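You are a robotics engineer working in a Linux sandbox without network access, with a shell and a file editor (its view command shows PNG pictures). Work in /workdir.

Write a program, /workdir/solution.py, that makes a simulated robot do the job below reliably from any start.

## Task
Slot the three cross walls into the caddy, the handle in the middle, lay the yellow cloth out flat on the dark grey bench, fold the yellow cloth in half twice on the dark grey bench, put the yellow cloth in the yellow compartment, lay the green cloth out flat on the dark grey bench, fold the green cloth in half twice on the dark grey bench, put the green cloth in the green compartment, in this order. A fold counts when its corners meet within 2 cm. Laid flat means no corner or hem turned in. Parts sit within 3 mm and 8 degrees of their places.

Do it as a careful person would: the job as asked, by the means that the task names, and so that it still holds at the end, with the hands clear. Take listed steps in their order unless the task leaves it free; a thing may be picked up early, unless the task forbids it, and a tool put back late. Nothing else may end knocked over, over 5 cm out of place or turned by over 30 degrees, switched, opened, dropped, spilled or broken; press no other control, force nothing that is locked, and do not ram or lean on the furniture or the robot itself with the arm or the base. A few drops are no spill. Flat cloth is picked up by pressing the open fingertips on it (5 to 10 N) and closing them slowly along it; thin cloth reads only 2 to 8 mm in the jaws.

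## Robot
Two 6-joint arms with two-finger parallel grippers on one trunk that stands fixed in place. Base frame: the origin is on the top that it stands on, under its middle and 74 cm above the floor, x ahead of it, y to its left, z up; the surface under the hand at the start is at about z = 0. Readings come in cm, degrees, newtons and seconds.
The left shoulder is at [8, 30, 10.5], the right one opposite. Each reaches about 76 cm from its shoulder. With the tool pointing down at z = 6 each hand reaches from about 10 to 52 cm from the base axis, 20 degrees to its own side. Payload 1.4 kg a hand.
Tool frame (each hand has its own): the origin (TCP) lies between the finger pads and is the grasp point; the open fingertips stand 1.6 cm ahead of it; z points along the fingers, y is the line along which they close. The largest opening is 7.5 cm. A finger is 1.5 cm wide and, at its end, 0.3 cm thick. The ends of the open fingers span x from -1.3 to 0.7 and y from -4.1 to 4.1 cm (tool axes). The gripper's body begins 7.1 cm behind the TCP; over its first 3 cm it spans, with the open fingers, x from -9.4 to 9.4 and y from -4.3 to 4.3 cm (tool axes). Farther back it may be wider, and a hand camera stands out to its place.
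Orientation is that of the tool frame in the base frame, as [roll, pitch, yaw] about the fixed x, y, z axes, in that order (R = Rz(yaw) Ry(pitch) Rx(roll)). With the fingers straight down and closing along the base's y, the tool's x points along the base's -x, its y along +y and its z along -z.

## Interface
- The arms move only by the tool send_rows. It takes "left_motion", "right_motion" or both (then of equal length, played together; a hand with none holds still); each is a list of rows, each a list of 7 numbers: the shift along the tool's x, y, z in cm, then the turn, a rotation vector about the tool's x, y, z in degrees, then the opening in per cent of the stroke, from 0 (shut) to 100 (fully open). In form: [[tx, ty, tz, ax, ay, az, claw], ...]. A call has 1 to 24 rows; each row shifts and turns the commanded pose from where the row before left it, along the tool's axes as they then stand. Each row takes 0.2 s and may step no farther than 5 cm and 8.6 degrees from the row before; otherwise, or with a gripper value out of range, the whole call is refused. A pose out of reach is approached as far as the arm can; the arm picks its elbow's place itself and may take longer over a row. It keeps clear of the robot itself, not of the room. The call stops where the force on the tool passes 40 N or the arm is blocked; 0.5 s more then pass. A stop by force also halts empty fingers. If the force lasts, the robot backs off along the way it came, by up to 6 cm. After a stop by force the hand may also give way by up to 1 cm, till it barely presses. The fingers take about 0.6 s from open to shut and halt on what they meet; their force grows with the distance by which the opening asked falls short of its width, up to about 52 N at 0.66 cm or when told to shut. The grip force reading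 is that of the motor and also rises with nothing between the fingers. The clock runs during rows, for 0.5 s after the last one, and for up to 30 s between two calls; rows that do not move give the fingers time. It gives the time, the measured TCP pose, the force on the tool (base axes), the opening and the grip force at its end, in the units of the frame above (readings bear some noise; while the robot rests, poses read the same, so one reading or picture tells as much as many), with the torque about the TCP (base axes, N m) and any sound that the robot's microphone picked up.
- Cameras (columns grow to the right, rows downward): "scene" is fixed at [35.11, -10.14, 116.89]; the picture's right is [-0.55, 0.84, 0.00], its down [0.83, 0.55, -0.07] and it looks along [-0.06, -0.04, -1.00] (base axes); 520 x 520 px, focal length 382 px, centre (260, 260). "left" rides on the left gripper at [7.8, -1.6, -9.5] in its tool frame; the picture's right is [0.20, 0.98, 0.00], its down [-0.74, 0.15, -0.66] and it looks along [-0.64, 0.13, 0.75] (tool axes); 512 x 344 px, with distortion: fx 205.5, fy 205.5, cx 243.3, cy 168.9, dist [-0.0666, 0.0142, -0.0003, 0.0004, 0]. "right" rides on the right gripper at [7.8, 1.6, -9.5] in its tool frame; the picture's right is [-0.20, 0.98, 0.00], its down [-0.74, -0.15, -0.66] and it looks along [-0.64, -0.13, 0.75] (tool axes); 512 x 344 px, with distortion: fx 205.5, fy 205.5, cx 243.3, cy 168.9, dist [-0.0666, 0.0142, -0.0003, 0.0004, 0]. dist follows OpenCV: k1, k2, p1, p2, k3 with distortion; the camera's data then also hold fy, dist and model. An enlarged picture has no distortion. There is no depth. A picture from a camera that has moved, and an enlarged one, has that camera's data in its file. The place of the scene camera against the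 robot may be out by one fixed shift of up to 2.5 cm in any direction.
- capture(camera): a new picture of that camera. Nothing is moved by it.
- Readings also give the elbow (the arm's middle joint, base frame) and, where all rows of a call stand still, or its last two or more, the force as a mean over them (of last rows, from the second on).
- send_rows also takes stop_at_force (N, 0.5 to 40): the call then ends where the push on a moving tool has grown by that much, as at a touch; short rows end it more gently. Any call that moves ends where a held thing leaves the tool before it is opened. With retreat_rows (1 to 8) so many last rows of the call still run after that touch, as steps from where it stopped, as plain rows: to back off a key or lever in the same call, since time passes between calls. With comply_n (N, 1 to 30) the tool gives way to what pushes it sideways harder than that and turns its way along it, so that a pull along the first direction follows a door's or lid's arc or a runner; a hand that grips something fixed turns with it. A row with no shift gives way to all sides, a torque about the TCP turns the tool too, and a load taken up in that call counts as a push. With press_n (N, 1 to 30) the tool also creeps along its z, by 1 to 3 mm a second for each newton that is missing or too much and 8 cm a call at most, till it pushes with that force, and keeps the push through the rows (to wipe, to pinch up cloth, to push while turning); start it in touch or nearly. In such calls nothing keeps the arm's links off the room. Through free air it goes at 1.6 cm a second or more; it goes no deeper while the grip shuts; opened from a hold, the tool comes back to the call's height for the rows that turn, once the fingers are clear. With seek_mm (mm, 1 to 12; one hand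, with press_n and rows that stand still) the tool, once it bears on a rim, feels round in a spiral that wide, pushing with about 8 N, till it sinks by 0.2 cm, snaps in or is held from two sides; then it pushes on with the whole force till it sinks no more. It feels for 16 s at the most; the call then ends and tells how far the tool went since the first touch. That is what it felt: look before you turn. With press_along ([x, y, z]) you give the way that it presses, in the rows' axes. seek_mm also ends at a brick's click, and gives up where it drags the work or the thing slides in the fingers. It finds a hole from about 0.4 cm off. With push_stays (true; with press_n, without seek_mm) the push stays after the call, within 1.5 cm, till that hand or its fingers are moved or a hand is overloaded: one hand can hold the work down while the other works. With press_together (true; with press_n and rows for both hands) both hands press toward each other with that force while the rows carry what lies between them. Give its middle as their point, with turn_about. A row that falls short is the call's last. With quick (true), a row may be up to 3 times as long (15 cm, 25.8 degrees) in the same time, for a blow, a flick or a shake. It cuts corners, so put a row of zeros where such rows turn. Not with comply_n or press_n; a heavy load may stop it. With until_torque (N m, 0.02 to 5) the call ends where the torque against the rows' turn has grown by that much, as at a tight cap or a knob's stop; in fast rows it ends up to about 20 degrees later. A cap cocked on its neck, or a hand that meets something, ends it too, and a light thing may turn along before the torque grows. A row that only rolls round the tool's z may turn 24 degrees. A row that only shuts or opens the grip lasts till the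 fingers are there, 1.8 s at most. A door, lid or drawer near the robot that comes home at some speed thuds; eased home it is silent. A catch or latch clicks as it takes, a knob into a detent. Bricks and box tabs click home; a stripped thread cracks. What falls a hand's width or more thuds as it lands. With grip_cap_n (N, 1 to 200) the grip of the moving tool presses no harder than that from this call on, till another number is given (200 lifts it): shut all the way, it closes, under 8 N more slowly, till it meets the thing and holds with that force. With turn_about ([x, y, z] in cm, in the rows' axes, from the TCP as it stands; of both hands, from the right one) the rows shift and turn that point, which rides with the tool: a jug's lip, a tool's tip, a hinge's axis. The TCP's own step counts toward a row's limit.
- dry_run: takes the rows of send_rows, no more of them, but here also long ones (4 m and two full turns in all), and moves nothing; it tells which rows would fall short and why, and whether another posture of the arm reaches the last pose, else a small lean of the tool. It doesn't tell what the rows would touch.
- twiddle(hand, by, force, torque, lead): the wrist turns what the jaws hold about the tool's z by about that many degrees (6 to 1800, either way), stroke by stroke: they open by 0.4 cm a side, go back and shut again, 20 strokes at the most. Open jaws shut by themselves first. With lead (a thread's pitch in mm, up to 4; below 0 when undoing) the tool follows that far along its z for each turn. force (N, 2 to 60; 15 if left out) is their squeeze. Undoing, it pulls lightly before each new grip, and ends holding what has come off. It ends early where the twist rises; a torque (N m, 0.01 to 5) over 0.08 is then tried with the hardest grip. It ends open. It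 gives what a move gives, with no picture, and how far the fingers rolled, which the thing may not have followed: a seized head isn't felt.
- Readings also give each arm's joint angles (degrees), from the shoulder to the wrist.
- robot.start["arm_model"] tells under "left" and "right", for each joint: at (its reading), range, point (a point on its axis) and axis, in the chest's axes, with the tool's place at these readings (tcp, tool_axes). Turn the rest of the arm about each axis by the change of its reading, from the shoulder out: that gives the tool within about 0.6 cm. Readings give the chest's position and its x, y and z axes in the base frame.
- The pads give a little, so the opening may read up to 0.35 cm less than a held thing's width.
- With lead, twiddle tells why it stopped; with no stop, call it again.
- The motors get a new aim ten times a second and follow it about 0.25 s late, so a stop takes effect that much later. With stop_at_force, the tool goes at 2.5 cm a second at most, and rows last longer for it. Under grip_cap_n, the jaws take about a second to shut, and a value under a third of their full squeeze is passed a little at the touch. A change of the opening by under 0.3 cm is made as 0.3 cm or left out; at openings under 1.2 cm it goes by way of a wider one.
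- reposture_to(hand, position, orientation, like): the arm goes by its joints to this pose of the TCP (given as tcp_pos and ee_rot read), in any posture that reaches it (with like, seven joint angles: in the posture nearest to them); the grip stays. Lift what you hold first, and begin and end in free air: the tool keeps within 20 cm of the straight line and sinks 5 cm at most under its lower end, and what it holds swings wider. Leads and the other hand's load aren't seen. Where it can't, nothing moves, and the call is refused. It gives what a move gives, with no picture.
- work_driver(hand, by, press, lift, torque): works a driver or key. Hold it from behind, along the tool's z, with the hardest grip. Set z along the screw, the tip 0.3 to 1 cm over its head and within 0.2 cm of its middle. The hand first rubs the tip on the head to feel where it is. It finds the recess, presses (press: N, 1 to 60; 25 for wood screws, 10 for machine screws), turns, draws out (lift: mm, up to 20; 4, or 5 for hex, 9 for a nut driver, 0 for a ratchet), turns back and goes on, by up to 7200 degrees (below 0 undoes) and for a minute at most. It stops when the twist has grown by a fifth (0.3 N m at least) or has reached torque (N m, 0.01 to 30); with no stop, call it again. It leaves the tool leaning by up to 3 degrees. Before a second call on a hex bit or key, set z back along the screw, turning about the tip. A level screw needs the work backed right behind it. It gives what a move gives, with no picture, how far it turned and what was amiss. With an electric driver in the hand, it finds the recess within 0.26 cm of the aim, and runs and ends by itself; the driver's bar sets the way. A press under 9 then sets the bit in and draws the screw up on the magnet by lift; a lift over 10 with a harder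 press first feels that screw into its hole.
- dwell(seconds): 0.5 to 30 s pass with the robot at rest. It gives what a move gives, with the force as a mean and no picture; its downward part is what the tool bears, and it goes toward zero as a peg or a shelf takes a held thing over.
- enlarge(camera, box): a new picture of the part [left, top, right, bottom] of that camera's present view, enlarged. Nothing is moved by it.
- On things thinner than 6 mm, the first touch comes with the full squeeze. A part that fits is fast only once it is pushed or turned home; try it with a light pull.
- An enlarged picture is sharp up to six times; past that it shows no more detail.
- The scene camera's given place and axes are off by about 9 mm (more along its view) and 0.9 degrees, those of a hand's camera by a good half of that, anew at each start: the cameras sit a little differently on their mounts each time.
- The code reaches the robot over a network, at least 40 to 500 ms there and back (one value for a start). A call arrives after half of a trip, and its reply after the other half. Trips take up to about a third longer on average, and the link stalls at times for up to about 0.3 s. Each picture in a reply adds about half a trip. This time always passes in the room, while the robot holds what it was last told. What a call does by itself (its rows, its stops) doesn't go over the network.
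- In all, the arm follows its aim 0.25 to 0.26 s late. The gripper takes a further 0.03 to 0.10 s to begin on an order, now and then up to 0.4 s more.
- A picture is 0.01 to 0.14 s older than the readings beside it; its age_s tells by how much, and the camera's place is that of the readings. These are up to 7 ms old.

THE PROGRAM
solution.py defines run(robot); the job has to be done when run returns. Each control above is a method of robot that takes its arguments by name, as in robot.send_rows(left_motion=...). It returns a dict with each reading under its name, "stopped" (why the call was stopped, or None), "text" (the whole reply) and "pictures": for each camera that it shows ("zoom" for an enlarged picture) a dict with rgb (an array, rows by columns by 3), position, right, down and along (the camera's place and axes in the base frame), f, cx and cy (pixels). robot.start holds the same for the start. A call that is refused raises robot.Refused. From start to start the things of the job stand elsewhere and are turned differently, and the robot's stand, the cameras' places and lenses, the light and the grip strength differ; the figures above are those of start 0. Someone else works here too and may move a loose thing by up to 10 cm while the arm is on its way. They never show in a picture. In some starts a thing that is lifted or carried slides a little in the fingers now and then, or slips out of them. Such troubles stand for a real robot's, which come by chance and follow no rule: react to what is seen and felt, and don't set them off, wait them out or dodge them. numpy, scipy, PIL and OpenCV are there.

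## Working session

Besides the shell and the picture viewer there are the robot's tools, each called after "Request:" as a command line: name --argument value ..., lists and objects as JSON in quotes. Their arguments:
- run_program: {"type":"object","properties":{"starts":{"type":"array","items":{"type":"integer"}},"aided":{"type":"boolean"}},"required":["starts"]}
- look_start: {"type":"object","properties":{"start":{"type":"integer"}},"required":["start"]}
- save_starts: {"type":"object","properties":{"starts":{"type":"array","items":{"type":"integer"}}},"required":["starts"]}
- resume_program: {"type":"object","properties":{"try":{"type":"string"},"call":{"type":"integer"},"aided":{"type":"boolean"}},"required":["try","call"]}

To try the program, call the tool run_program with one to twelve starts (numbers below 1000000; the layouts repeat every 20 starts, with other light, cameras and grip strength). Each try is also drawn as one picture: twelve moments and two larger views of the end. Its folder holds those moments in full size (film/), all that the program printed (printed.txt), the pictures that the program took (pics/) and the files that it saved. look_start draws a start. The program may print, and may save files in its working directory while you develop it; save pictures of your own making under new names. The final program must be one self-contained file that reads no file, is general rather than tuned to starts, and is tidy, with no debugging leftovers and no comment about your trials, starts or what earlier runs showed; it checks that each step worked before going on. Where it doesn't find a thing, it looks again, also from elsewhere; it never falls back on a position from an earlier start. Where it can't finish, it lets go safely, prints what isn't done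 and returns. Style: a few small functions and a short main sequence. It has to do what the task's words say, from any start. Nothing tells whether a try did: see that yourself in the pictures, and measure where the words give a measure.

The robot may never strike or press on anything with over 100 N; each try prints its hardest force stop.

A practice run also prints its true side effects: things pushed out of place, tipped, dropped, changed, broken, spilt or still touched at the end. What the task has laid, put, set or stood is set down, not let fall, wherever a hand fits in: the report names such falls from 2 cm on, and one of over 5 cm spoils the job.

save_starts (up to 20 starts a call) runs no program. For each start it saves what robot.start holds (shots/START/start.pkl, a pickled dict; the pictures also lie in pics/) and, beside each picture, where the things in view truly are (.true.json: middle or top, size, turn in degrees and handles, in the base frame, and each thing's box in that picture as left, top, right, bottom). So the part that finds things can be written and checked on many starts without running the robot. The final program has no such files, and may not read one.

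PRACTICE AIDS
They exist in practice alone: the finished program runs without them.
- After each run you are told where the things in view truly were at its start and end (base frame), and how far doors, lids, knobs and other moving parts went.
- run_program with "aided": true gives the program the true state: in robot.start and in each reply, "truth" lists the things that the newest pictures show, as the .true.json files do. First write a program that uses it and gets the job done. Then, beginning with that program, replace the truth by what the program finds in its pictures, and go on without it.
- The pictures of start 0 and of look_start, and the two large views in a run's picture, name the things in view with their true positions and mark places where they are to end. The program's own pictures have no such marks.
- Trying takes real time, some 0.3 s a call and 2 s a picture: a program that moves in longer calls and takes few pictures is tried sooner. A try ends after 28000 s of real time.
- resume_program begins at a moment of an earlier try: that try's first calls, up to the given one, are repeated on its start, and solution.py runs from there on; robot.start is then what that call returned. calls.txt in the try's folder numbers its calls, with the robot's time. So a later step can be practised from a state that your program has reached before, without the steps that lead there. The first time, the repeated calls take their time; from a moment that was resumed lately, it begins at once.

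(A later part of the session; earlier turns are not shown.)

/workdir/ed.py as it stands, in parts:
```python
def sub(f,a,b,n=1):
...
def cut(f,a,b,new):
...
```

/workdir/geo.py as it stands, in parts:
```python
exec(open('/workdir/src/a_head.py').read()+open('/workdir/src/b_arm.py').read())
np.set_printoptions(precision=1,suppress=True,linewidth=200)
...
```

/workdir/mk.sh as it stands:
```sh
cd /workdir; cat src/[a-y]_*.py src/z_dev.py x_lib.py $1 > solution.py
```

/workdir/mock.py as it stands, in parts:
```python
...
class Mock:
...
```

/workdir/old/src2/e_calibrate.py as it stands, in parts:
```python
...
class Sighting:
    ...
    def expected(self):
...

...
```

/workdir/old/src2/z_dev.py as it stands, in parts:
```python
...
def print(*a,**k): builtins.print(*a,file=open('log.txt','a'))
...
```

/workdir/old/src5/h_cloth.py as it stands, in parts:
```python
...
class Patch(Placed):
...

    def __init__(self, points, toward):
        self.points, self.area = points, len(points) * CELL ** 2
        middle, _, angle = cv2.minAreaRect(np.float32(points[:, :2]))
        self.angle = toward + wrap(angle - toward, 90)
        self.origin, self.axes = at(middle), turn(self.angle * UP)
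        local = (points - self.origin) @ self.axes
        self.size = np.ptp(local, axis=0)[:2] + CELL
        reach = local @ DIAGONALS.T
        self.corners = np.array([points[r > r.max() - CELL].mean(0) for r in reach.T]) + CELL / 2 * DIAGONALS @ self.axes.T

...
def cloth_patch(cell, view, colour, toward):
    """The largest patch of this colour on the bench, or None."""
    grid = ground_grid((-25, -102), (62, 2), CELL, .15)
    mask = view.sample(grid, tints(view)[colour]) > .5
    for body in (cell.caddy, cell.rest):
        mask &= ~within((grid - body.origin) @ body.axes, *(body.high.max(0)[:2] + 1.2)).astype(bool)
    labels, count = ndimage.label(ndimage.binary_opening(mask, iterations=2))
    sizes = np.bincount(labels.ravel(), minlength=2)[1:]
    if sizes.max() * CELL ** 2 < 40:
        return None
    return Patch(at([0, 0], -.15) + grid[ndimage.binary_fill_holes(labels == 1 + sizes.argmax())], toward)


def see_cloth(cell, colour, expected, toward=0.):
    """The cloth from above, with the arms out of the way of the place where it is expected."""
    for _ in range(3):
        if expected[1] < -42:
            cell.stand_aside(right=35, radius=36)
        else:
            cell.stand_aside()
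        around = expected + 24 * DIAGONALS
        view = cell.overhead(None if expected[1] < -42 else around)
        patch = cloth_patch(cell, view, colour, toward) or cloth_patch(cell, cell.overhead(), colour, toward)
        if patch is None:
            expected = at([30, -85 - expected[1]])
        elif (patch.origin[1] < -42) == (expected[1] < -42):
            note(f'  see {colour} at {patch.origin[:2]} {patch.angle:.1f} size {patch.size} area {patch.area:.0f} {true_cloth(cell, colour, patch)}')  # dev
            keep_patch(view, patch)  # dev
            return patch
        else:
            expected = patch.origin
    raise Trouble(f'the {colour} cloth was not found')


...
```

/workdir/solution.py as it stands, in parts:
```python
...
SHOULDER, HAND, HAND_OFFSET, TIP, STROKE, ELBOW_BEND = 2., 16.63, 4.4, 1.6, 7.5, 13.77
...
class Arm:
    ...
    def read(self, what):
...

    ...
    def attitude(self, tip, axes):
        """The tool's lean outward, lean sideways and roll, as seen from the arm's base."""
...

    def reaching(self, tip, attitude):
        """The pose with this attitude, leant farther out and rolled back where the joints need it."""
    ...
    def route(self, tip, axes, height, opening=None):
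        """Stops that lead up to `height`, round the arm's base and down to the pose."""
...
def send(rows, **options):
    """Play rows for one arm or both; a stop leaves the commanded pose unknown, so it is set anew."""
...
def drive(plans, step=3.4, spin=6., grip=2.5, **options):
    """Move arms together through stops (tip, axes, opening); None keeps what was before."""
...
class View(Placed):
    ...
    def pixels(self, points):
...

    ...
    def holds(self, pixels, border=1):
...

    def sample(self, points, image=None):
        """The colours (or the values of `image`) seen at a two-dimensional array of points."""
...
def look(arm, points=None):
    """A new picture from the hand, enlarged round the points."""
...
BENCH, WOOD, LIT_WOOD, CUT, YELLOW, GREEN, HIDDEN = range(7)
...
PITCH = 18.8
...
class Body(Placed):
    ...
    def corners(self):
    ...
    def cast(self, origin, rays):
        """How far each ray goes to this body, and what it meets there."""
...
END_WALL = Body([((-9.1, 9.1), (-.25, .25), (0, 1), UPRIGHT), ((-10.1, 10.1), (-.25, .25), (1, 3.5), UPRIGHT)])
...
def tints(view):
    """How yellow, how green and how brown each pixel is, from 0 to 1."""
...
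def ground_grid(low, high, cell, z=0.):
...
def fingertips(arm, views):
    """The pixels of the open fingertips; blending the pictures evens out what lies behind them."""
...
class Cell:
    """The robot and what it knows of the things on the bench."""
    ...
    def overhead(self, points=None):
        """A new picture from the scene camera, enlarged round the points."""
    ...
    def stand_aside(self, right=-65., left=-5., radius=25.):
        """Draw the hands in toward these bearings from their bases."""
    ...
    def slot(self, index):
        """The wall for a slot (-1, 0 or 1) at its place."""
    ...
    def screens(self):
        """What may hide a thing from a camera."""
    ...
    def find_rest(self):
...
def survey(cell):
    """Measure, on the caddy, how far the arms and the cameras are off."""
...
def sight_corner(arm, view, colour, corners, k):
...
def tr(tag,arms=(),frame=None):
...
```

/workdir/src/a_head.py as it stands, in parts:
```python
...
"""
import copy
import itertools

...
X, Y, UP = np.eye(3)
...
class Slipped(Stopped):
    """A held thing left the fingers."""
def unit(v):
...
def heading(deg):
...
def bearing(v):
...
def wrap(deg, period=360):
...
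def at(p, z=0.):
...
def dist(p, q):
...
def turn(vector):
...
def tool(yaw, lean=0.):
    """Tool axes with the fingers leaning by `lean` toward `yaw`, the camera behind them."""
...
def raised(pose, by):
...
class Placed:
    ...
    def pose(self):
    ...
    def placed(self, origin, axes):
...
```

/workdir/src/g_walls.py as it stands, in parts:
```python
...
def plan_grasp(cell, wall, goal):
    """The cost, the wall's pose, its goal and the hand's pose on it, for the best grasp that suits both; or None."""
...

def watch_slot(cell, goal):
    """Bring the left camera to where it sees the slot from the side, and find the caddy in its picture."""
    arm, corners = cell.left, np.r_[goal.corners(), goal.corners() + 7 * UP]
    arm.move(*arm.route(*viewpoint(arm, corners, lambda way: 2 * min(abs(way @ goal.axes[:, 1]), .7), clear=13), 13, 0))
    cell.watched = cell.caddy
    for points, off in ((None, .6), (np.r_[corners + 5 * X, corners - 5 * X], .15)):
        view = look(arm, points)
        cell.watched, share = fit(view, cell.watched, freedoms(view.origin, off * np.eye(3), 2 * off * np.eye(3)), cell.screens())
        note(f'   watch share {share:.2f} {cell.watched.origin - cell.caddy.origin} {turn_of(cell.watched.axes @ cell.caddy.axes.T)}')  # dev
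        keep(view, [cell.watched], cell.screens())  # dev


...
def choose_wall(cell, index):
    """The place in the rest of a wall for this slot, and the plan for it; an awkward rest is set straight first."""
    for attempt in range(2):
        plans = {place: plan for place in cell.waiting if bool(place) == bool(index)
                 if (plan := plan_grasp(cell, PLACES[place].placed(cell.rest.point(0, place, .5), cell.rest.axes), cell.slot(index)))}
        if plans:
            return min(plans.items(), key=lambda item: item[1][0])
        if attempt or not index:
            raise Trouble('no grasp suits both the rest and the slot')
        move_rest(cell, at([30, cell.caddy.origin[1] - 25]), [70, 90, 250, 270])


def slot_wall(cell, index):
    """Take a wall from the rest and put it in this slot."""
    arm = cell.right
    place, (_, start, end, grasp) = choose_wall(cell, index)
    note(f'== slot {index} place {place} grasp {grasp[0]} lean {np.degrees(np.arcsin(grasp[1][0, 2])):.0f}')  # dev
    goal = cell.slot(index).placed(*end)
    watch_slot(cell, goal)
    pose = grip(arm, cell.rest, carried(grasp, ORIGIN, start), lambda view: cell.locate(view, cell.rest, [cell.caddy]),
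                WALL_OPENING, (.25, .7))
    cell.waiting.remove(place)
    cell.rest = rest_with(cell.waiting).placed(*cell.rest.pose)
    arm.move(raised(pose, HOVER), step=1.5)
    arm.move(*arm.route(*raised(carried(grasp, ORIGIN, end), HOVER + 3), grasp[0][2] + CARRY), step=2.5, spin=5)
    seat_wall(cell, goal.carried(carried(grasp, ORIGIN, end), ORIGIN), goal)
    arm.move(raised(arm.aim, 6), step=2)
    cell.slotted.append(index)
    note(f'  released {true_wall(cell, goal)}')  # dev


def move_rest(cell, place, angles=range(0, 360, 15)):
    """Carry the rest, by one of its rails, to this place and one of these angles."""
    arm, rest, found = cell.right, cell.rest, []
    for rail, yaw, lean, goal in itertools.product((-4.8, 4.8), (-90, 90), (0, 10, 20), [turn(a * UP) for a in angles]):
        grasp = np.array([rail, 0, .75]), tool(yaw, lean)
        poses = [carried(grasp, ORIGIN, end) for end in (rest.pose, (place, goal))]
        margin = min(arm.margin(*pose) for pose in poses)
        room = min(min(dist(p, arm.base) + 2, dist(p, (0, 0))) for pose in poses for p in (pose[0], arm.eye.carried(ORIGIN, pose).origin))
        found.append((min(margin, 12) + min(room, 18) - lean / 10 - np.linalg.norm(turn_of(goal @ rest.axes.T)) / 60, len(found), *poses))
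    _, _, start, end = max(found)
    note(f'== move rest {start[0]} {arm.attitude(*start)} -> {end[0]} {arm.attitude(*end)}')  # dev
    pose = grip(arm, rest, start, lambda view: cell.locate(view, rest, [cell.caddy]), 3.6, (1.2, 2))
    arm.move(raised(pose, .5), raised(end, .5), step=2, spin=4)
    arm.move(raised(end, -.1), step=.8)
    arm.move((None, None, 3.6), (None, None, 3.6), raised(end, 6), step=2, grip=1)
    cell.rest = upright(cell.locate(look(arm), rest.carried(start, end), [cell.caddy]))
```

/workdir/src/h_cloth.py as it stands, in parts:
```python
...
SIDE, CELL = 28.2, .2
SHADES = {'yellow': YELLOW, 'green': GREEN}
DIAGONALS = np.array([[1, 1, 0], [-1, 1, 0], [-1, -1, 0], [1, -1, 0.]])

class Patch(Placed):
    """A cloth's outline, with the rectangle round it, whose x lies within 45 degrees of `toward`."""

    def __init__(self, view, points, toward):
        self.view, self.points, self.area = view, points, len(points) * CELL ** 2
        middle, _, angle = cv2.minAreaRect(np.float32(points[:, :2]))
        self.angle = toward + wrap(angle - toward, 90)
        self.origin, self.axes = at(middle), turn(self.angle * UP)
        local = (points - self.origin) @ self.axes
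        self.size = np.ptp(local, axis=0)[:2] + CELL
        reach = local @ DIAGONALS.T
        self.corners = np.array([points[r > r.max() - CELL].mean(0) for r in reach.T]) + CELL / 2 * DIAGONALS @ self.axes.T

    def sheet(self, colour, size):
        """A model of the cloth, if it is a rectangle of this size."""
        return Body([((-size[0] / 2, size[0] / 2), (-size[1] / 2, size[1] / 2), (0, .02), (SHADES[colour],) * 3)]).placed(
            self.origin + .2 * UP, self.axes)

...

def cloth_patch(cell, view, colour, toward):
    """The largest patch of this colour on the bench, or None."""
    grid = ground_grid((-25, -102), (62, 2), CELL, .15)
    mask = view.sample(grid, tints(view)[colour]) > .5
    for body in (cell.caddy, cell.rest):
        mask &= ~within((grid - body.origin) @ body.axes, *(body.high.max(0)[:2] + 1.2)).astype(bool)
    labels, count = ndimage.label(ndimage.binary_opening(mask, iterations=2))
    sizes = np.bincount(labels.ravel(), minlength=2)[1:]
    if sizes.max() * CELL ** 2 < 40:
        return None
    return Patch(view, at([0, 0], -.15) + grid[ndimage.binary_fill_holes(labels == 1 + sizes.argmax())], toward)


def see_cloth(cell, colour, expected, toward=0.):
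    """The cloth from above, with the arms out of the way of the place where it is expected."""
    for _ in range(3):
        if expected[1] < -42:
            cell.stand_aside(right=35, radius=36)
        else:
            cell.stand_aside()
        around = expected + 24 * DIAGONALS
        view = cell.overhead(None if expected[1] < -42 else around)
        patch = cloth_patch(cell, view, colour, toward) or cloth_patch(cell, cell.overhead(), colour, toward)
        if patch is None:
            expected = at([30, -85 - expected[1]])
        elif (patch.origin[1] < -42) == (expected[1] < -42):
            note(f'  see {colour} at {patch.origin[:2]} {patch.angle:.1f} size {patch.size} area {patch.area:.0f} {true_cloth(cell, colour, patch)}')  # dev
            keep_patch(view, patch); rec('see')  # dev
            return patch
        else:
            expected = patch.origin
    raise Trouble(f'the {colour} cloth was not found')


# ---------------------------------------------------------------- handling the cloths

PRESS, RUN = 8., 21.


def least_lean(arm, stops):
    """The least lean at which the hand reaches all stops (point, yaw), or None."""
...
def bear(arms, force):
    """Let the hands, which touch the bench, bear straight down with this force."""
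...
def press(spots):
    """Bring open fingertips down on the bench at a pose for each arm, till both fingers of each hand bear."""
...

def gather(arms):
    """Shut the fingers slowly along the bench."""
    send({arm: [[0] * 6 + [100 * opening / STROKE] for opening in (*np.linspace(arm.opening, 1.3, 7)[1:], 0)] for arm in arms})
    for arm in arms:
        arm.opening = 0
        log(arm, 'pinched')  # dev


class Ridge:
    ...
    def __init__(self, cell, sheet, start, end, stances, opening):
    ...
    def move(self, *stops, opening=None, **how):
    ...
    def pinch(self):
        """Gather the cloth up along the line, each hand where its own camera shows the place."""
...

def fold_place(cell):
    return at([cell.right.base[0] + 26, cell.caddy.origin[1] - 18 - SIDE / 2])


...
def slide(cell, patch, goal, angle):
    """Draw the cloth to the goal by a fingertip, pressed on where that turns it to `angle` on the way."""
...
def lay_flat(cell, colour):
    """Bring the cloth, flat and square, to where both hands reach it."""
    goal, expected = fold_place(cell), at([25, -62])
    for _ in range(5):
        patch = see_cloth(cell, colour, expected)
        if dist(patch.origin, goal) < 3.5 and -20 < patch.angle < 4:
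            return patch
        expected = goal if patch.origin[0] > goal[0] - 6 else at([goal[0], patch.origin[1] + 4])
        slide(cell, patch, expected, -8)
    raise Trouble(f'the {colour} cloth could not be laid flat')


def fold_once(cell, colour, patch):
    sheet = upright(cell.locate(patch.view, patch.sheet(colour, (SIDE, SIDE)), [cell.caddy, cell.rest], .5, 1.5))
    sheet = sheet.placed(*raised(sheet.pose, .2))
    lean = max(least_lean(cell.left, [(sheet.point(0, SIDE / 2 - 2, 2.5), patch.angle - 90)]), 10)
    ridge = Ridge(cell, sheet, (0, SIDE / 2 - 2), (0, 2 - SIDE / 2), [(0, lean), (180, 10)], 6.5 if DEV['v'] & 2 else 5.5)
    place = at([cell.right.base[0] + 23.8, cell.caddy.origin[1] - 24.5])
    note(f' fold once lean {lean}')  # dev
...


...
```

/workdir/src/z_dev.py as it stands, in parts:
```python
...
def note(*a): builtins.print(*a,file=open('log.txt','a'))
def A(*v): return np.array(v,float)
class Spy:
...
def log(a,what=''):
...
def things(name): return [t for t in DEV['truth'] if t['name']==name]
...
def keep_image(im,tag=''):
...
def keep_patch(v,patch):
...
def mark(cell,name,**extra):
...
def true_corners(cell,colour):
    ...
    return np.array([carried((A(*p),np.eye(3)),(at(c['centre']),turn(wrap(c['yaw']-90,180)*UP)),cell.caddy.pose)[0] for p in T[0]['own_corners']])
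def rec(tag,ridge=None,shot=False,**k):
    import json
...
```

View /workdir/v/m.png

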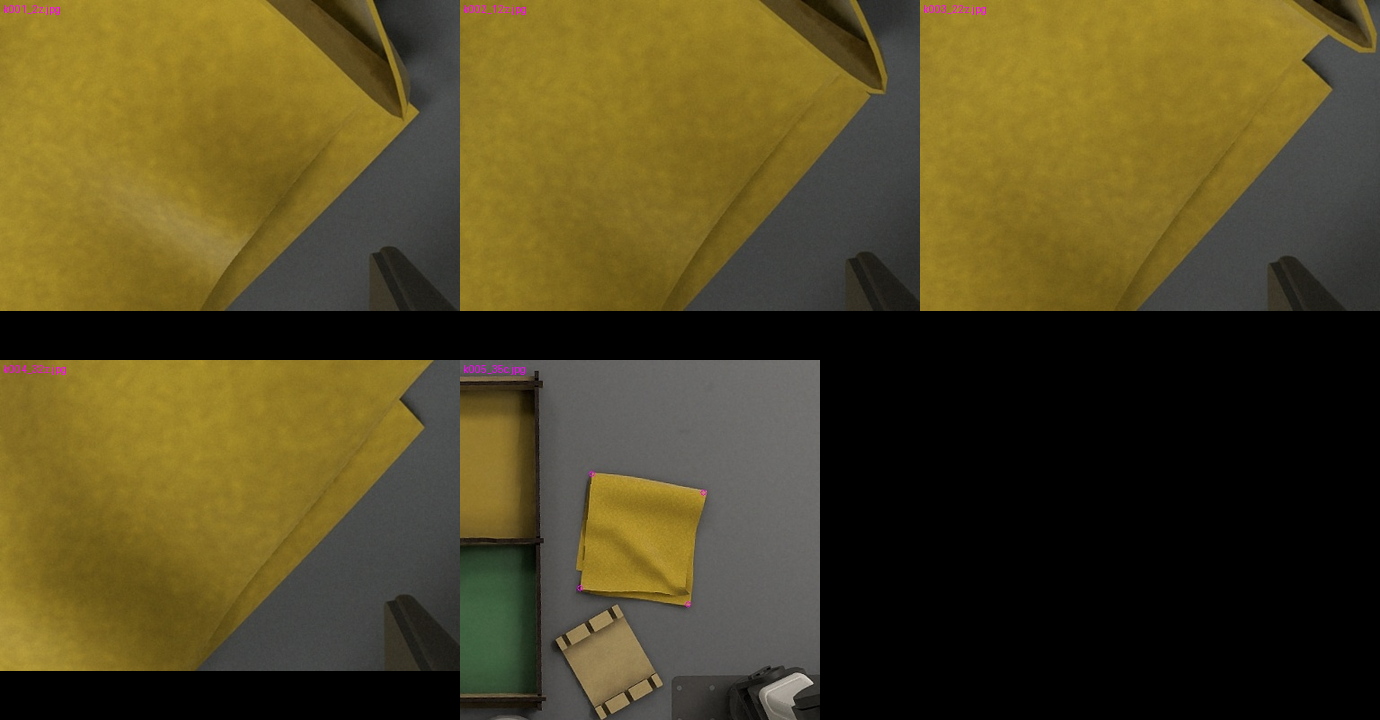

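```bash
cd /workdir && PYTHONPATH=. python3 - <<'E'
from ed import *
cut('h_cloth.py','    def sheet(self','def cloth_patch','''
''')
sub('h_cloth.py',"SHADES = {'yellow': YELLOW, 'green': GREEN}\n","")
sub('h_cloth.py',"def __init__(self, view, points, toward):\n        self.view, self.points, self.area = view, points,","def __init__(self, points, toward):\n        self.points, self.area = points,")
sub('h_cloth.py',"return Patch(view, at(","return Patch(at(")
sub('h_cloth.py',"keep_patch(view, patch); rec('see')  # dev","keep_patch(view, patch)  # dev")
sub('h_cloth.py','''# ---------------------------------------------------------------- handling the cloths

PRESS, RUN = 8., 21.
''','''def sight_corner(cell, view, colour, corner, outward):
    """Where a hand's picture shows a corner of the cloth; where it does not, the place at which it was expected."""
    grid = ground_grid(corner - 3.5, corner + 3.5, .1, .2)
    labels, _ = ndimage.label(ndimage.binary_opening(view.sample(grid, tints(view)[colour]) > .5))
    points = grid[labels == 1 + np.argmax(np.bincount(labels.ravel(), minlength=2)[1:])]
    if len(points) < 100:
        return corner
    found = at(points[points @ outward > (points @ outward).max() - .15].mean(0))
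    ring = found + .5 * np.array([heading(a) for a in range(0, 360, 45)])
    hidden = any((body.cast(view.origin, ring - view.origin)[0] < 1).any() for body in (cell.caddy, *cell.screens()))
    im = view.rgb.copy(); cv2.circle(im, tuple(int(x) for x in view.pixels(found + .2 * UP)), 3, (255, 0, 255), 1); keep_image(im, 's')  # dev
    note(f'   corner {(found - corner)[:2]} hidden {hidden}')  # dev
    return corner if hidden or dist(found, corner) > 2.5 or not view.holds(view.pixels(ring)).all() else found


# ---------------------------------------------------------------- handling the cloths

PRESS, DEPTH, HELD = 8., 3.8, .1
''')
cut('h_cloth.py','def gather(arms)','def fold_place','''def pinch(spots, way, opening):
    """Pin the cloth with one finger of each hand, and sweep its edge up with the other, which comes along `way`."""
    press(spots)
    shut = {arm: (tip + (opening / 2 - .05) * way, axes) for arm, (tip, axes) in spots.items()}
    try:
        drive({arm: [(at(pose[0], arm.aim[0][2]), None, 1.3)] for arm, pose in shut.items()}, grip=.35)
    except Slipped:
        pass
    for arm in spots:
        arm.opening = 0
    for _ in range(2):
        with contextlib.suppress(Slipped):
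            send({arm: [[0] * 7] for arm in spots})
            break
    for arm in spots: log(arm, 'pinched')  # dev
    held = {arm: (at(arm.pose[0], tip[2]), axes) for arm, (tip, axes) in spots.items()}
    bear(spots, 0)
    return held


def haul(plans, **how):
    """Move hands that hold cloth; layers that settle in the fingers stop the robot, which then goes on."""
    for _ in range(4):
        try:
            drive(plans, **how)
            plans = dict.fromkeys(plans, [])
        except Slipped:
            arm, stops = next(iter(plans.items()))
            nearest = int(np.argmin([np.linalg.norm(stop[0] - arm.aim[0]) for stop in stops]))
            plans = {arm: stops[nearest:] for arm, stops in plans.items()}
        if min(arm.width for arm in plans) < HELD:
            break
        if not any(plans.values()):
            return
    raise Slipped('the cloth is not in the fingers')


''')
sub('a_head.py','import copy\n','import contextlib\nimport copy\n')
sub('h_cloth.py',"return at([cell.right.base[0] + 26, cell.caddy.origin[1] - 18 - SIDE / 2])","return at([cell.right.base[0] + 26, cell.caddy.origin[1] - 16.4 - SIDE / 2])")
sub('h_cloth.py',"dist(patch.origin, goal) < 3.5 and -20 < patch.angle < 4","dist(patch.origin, goal) < 2.5 and -12 < patch.angle < 6")
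sub('h_cloth.py',"slide(cell, patch, expected, -8)","slide(cell, patch, expected, -3)")
cut('h_cloth.py','def fold_once',None,'''def swivel(cell, patch, goal, angle):
    """Turn a folded cloth to this angle and bring it to the goal, under two pressed fingertips."""
    arm, by = cell.right, angle - patch.angle
    yaw = patch.angle + 90 * (patch.size[0] > 1.4 * patch.size[1])
    yaw += 180 * round((bearing(patch.origin - arm.base) - by / 2 - yaw) / 180)
    start, end, more = patch.origin + .2 * UP, goal + .2 * UP, by * 1.07
    arm.move(*arm.route(start + 3 * UP, tool(yaw), 9, STROKE))
    arm.move((start,), step=.8)
    bear([arm], 6)
    arm.move((at([(start[0] + end[0]) / 2, min(start[1], end[1])], .2), tool(yaw + .7 * more)), (end, tool(yaw + more)), step=1.2, spin=3)
    bear([arm], 0)
    arm.move((end + 6 * UP,), step=2)


def arc(start, end, part, tilt=12.):
    """The pose of a hand at this part of its way over from a pose to a point, with its fingers more and more behind."""
    run = end - start[0]
    point = start[0] + run * (1 - np.cos(np.pi * part)) / 2 + .42 * np.linalg.norm(run) * np.sin(np.pi * part) * UP
    return point, turn(part * tilt * unit(np.cross(UP, run))) @ start[1]


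def fold(cell, colour, patch, stances, slack):
    """Take the far corners, carry them over and lay them on the near ones."""
    way, opening, arms = -patch.axes[:, 0], DEPTH + .7, cell.arms
    inward = {arm: -arm.side * patch.axes[:, 1] for arm in arms}
    far, near = dict(zip(arms, patch.corners[[0, 3]])), dict(zip(arms, patch.corners[[1, 2]]))
    axes = {arm: tool(patch.angle + yaw, lean) for arm, (yaw, lean) in zip(arms, stances)}
    inset = {arm: 1.3 * inward[arm] + lean / 90 * UP for arm, (_, lean) in zip(arms, stances)}
    drive({arm: arm.route(*arm.reaching(far[arm] - 2.5 * inward[arm] + 8 * UP, arm.attitude(far[arm], axes[arm])), 10, opening) for arm in arms})
    drive({arm: [(far[arm] + 5.5 * UP, axes[arm])] for arm in arms})
    far = {arm: sight_corner(cell, look(arm), colour, far[arm], unit(-way - inward[arm])) for arm in arms}
    F = (patch.origin, patch.angle); tr('before', F)  # dev
    held = pinch({arm: (far[arm] + inset[arm] + (DEPTH - opening / 2) * way, axes[arm]) for arm in arms}, way, opening)
    tr('pinched', F, arms)  # dev

    def landing(corners):
        ends = {arm: corners[arm] + inset[arm] - (DEPTH + slack) * way + 1.1 * UP for arm in arms}
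        spread = (dist(*ends.values()) - dist(*[pose[0] for pose in held.values()])) / 2
        return {arm: end + spread * inward[arm] * (1 if patch.size[1] > 20 else 1 + arm.side) for arm, end in ends.items()}

    near = {arm: corner - 1.2 * way for arm, corner in near.items()}
    ends = landing(near)
    haul({arm: [arc(held[arm], ends[arm], part) for part in (.14, .28, .4, .5, .6, .74)] for arm in arms}, step=1.2)
    ends = landing({arm: sight_corner(cell, look(arm), colour, near[arm], unit(way - inward[arm])) for arm in arms})
    tr('over', F)  # dev
    haul({arm: [arc(held[arm], ends[arm], part) for part in (.87, 1)] for arm in arms}, step=1.)
    tr('down', F, arms)  # dev
    drive({arm: [(ends[arm] + 1.8 * way + .6 * UP, None, opening)] for arm in arms}, grip=.6)
    tr('opened', F, arms)  # dev
    if DEV['par']['stroke']:  # dev
        drive({arm: [(ends[arm] + 3 * way - .2 * UP, axes[arm]), (ends[arm] + (DEPTH + opening / 2 - .9) * way - .5 * UP,)] for arm in arms}, step=.5)
        drive({arm: [(arm.aim[0] - .6 * UP,)] for arm in arms}, step=.3)
        bear(arms, 4)
        for arm in arms: log(arm, 'stroked')  # dev
        bear(arms, 0)
    else: drive({arm: [(ends[arm] + 4.5 * way + 3 * UP,)] for arm in arms}, step=1.2)  # dev
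    drive({arm: [(arm.aim[0] + 7 * UP, axes[arm]), (ends[arm] - 6 * way - 3 * inward[arm] + 11 * UP,)] for arm in arms}, step=2)
    patch = see_cloth(cell, colour, patch.origin)
    tr('done', F)  # dev
    return patch


def fold_once(cell, colour, patch):
    lean = least_lean(cell.left, [(patch.corners[0] + 5 * UP, patch.angle - 90)])
    return fold(cell, colour, patch, [(-90, max(lean, 10)), (-90, 5)], DEV['par']['slack'])


def fold_twice(cell, colour, patch):
    place = at([cell.right.base[0] + 27.5, cell.caddy.origin[1] - 22.5])
    swivel(cell, patch, place, 90)
    return fold(cell, colour, see_cloth(cell, colour, place), [(-90, 26), (90, 30)], DEV['par']['slack'])


def put_in(cell, colour, patch):
    """Turn the cloth's fold toward its compartment, and draw it in by that over the side of the caddy."""
    arm, middle = cell.right, cell.caddy.point((1 if colour == 'yellow' else -1) * PITCH / 2, 0, 0)
    yaw = wrap(bearing(cell.caddy.axes[:, 0]), 180)
    way = heading(yaw + 90)
    place = np.maximum(middle - 22.5 * way, [arm.base[0] + 12.5, -99, 0])
    swivel(cell, patch, place, yaw + 90)
    patch = see_cloth(cell, colour, place, yaw + 90)
    back, opening = -patch.axes[:, 0], DEPTH + 1.7
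    spot = patch.corners[[0, 3]].mean(0) + (DEPTH + .2 - opening / 2) * back + .1 * UP, tool(patch.angle - 90)
    arm.move(*arm.route(*raised(spot, 3), 10, opening))
    F = (patch.origin, patch.angle); tr('before', F)  # dev
    tip, axes = pinch({arm: spot}, back, opening)[arm]
    tr('pinched', F, [arm])  # dev
    haul({arm: [(tip + 2 * UP, axes), *[(middle + along * way + height * UP, turn(-tilt * heading(yaw)) @ tool(yaw))
                                        for along, height, tilt in ((-14, 6.5, 10), (-5, 6.5, 10), (0, 4, 5), (3.6, 2.3, 0))]]}, step=1.2, spin=4)
    tr('laid', (middle, yaw + 90), [arm])  # dev
    arm.move((middle + 4.3 * way + 3 * UP, None, 3), grip=.8)
    arm.move((arm.aim[0] + 9 * UP,), step=1.5)
    cell.stand_aside(); keep_image(cell.overhead(cell.caddy.corners()).rgb, 'e'); tr('done', (middle, yaw + 90))  # dev
''')
# walls
sub('g_walls.py',"    watch_slot(cell, goal)\n    pose = grip","    pose = grip")
sub('g_walls.py',"    cell.waiting.remove(place)\n","    watch_slot(cell, goal)\n    cell.waiting.remove(place)\n")
sub('g_walls.py',"        move_rest(cell, at([30, cell.caddy.origin[1] - 25]), [70, 90, 250, 270])","""        place = at([30, cell.caddy.origin[1] - 25])
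        move_rest(cell, place, [angle for angle in range(0, 360, 20)
                                if plan_grasp(cell, END_WALL.placed(place + .5 * UP, turn(angle * UP)), cell.slot(index))])""")
cut('g_walls.py',"    arm.move(raised(pose, .5), raised(end, .5), step=2, spin=4)","    arm.move(raised(end, -.1)","    arm.move(*arm.route(*raised(end, 1), 2.5), step=2, spin=4)\n")
cut('z_dev.py','def rec(',None,'''def tr(tag,frame,arms=()):
    import json
    cell=DEV['cell']; colour=DEV['colour']
    for a in arms: keep_image(look(a).rgb,tag[:2]+a.name[0])
    if not things(colour+' cloth'): cell.overhead()
    P=true_corners(cell,colour)
    if P is None: return note('  ',tag,'unseen')
    T=turn(frame[1]*UP); P=(P-at(frame[0]))@T
    D=sorted(np.linalg.norm(a-b) for a,b in itertools.combinations(P,2))
    note(f"   {tag:8s} w {A(*[a.width for a in cell.arms])} d {A(*D).round(1)} P {' '.join(str(p.round(1)) for p in P)}")
    d=dict(tag=tag,stage=DEV.get('stage'),colour=colour,par=DEV.get('par'),n=DEV['n'],P=P,tips=[(a.pose[0]-at(frame[0]))@T for a in cell.arms],w=[a.width for a in cell.arms],top=things(colour+' cloth')[0]['top_z'])
    open('rec.jsonl','a').write(json.dumps(d,default=lambda o:np.round(o,2).tolist())+'\\n')
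''')
E
echo 'cd /workdir; cat src/[a-y]_*.py src/z_dev.py $1 > solution.py' > mk.sh
cat > e20.py <<'E'
def run(robot):
    cell=DEV['cell']=Cell(Spy(robot))
    rng=np.random.default_rng(int(robot.start['pictures']['scene']['rgb'].astype(int).sum()))
    try:
        survey(cell); cell.find_rest()
        for index in (0,1,-1): mark(cell,f'wall{index}'); slot_wall(cell,index)
        cell.home=cell.rest.pose; mark(cell,'rest')
        move_rest(cell,A(-7,-17,0))
        for colour in ('yellow','green'):
            DEV['colour']=colour; mark(cell,colour); p=None
            for stage,f in (('flat',lay_flat),('once',fold_once),('twice',fold_twice),('in',put_in)):
                DEV['par']=dict(slack=float(rng.choice([-.6,0,.6])),stroke=int(stage=='twice' or rng.integers(2))); note('PAR',stage,DEV['par'])
                DEV['stage']=stage; p=f(cell,colour,*([p] if p else [])); mark(cell,colour+stage,p=p)
        move_rest(cell,at(cell.home[0]),[bearing(cell.home[1][:,0])]); cell.stand_aside()
    except Exception: note(traceback.format_exc())
E
cat > mockc.py <<'E'
# whole pipeline offline, with a made-up cloth
import sys,pickle,os,numpy as np
from mock import Mock
def go(n,show):
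    g={}; exec(open('/workdir/solution.py').read(),g); os.chdir('/workdir'); m=Mock(n)
    os.makedirs('/tmp/mock',exist_ok=True); os.chdir('/tmp/mock'); os.system('rm -f *')
    fit0=g['fit']
    g['fit']=lambda v,b,w,o=(),**k: fit0(v,b,w,o,**k) if v.size[0]==v.size[1] else (b,.5)
    g['Arm'].width=property(lambda a: float(a.read('gripper_width')) if a.read('gripper_width')>.25 else type('W',(float,),{'__lt__':lambda s,o:o>.3,'__gt__':lambda s,o:True})(.4))
    g['solve_errors']=lambda arms,s,c:(c,[1]*6)
    S={}
    def see(cell,colour,expected,toward=0.):
        cell.stand_aside(); st=g['DEV']['stage']; k=S[colour,st]=S.get((colour,st),0)+1
        s,off={'flat':((28,28),0),'once':((14,28),-7),'twice':((28,14),0) if k==1 else ((14,14),-7),'in':((14,14),0)}[st]
        if st=='flat': expected=g['fold_place'](cell)
        return g['Patch'](g['ground_grid']((-s[0]/2,-s[1]/2),(s[0]/2,s[1]/2),.2).reshape(-1,3)@g['turn']([0,0,-ANG])+expected+[off,0,0],toward)
    g['see_cloth']=see; g['sight_corner']=lambda cell,v,c,corner,o:corner; g['tr']=lambda *a:None
    if SKIP: g['slot_wall']=lambda cell,i:(cell.slotted.append(i),cell.waiting.pop(),setattr(cell,'rest',g['rest_with'](cell.waiting).placed(*cell.rest.pose)))
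    g['run'](m); L=[l for l in open('log.txt') if l.startswith(('##','== move','Trou','  File')) or 'Error' in l or 'Trouble' in l]; print(n,''.join(L)[-show:])
ANG=float(os.environ.get('ANG',0)); SKIP=int(os.environ.get('SKIP',1))
for n in sys.argv[2:]: go(int(n),int(sys.argv[1]))
E
bash mk.sh e20.py && python3 mockc.py 900 9
```

```text
9 ## wall0 call 14 t=16.8
## wall1 call 14 t=16.8
## wall-1 call 14 t=16.8
## rest call 14 t=16.8
== move rest [ 19.6  -15.28   0.75] [ -0.     0.   -47.46] -> [-11.64 -15.76   0.75] [-0.    0.   66.08]
## yellow call 25 t=39.4
## yellowflat call 27 t=47.6
## yellowonce call 56 t=96.2
## yellowtwice call 96 t=176.8
## yellowin call 127 t=244.6
## green call 127 t=244.6
## greenflat call 128 t=246.4
## greenonce call 157 t=295.0
## greentwice call 197 t=375.6
## greenin call 228 t=443.6
== move rest [-11.64 -15.76   0.75] [-0.    0.   66.08] -> [ 19.6  -15.28   0.75] [ -0.     0.   -47.46]
```

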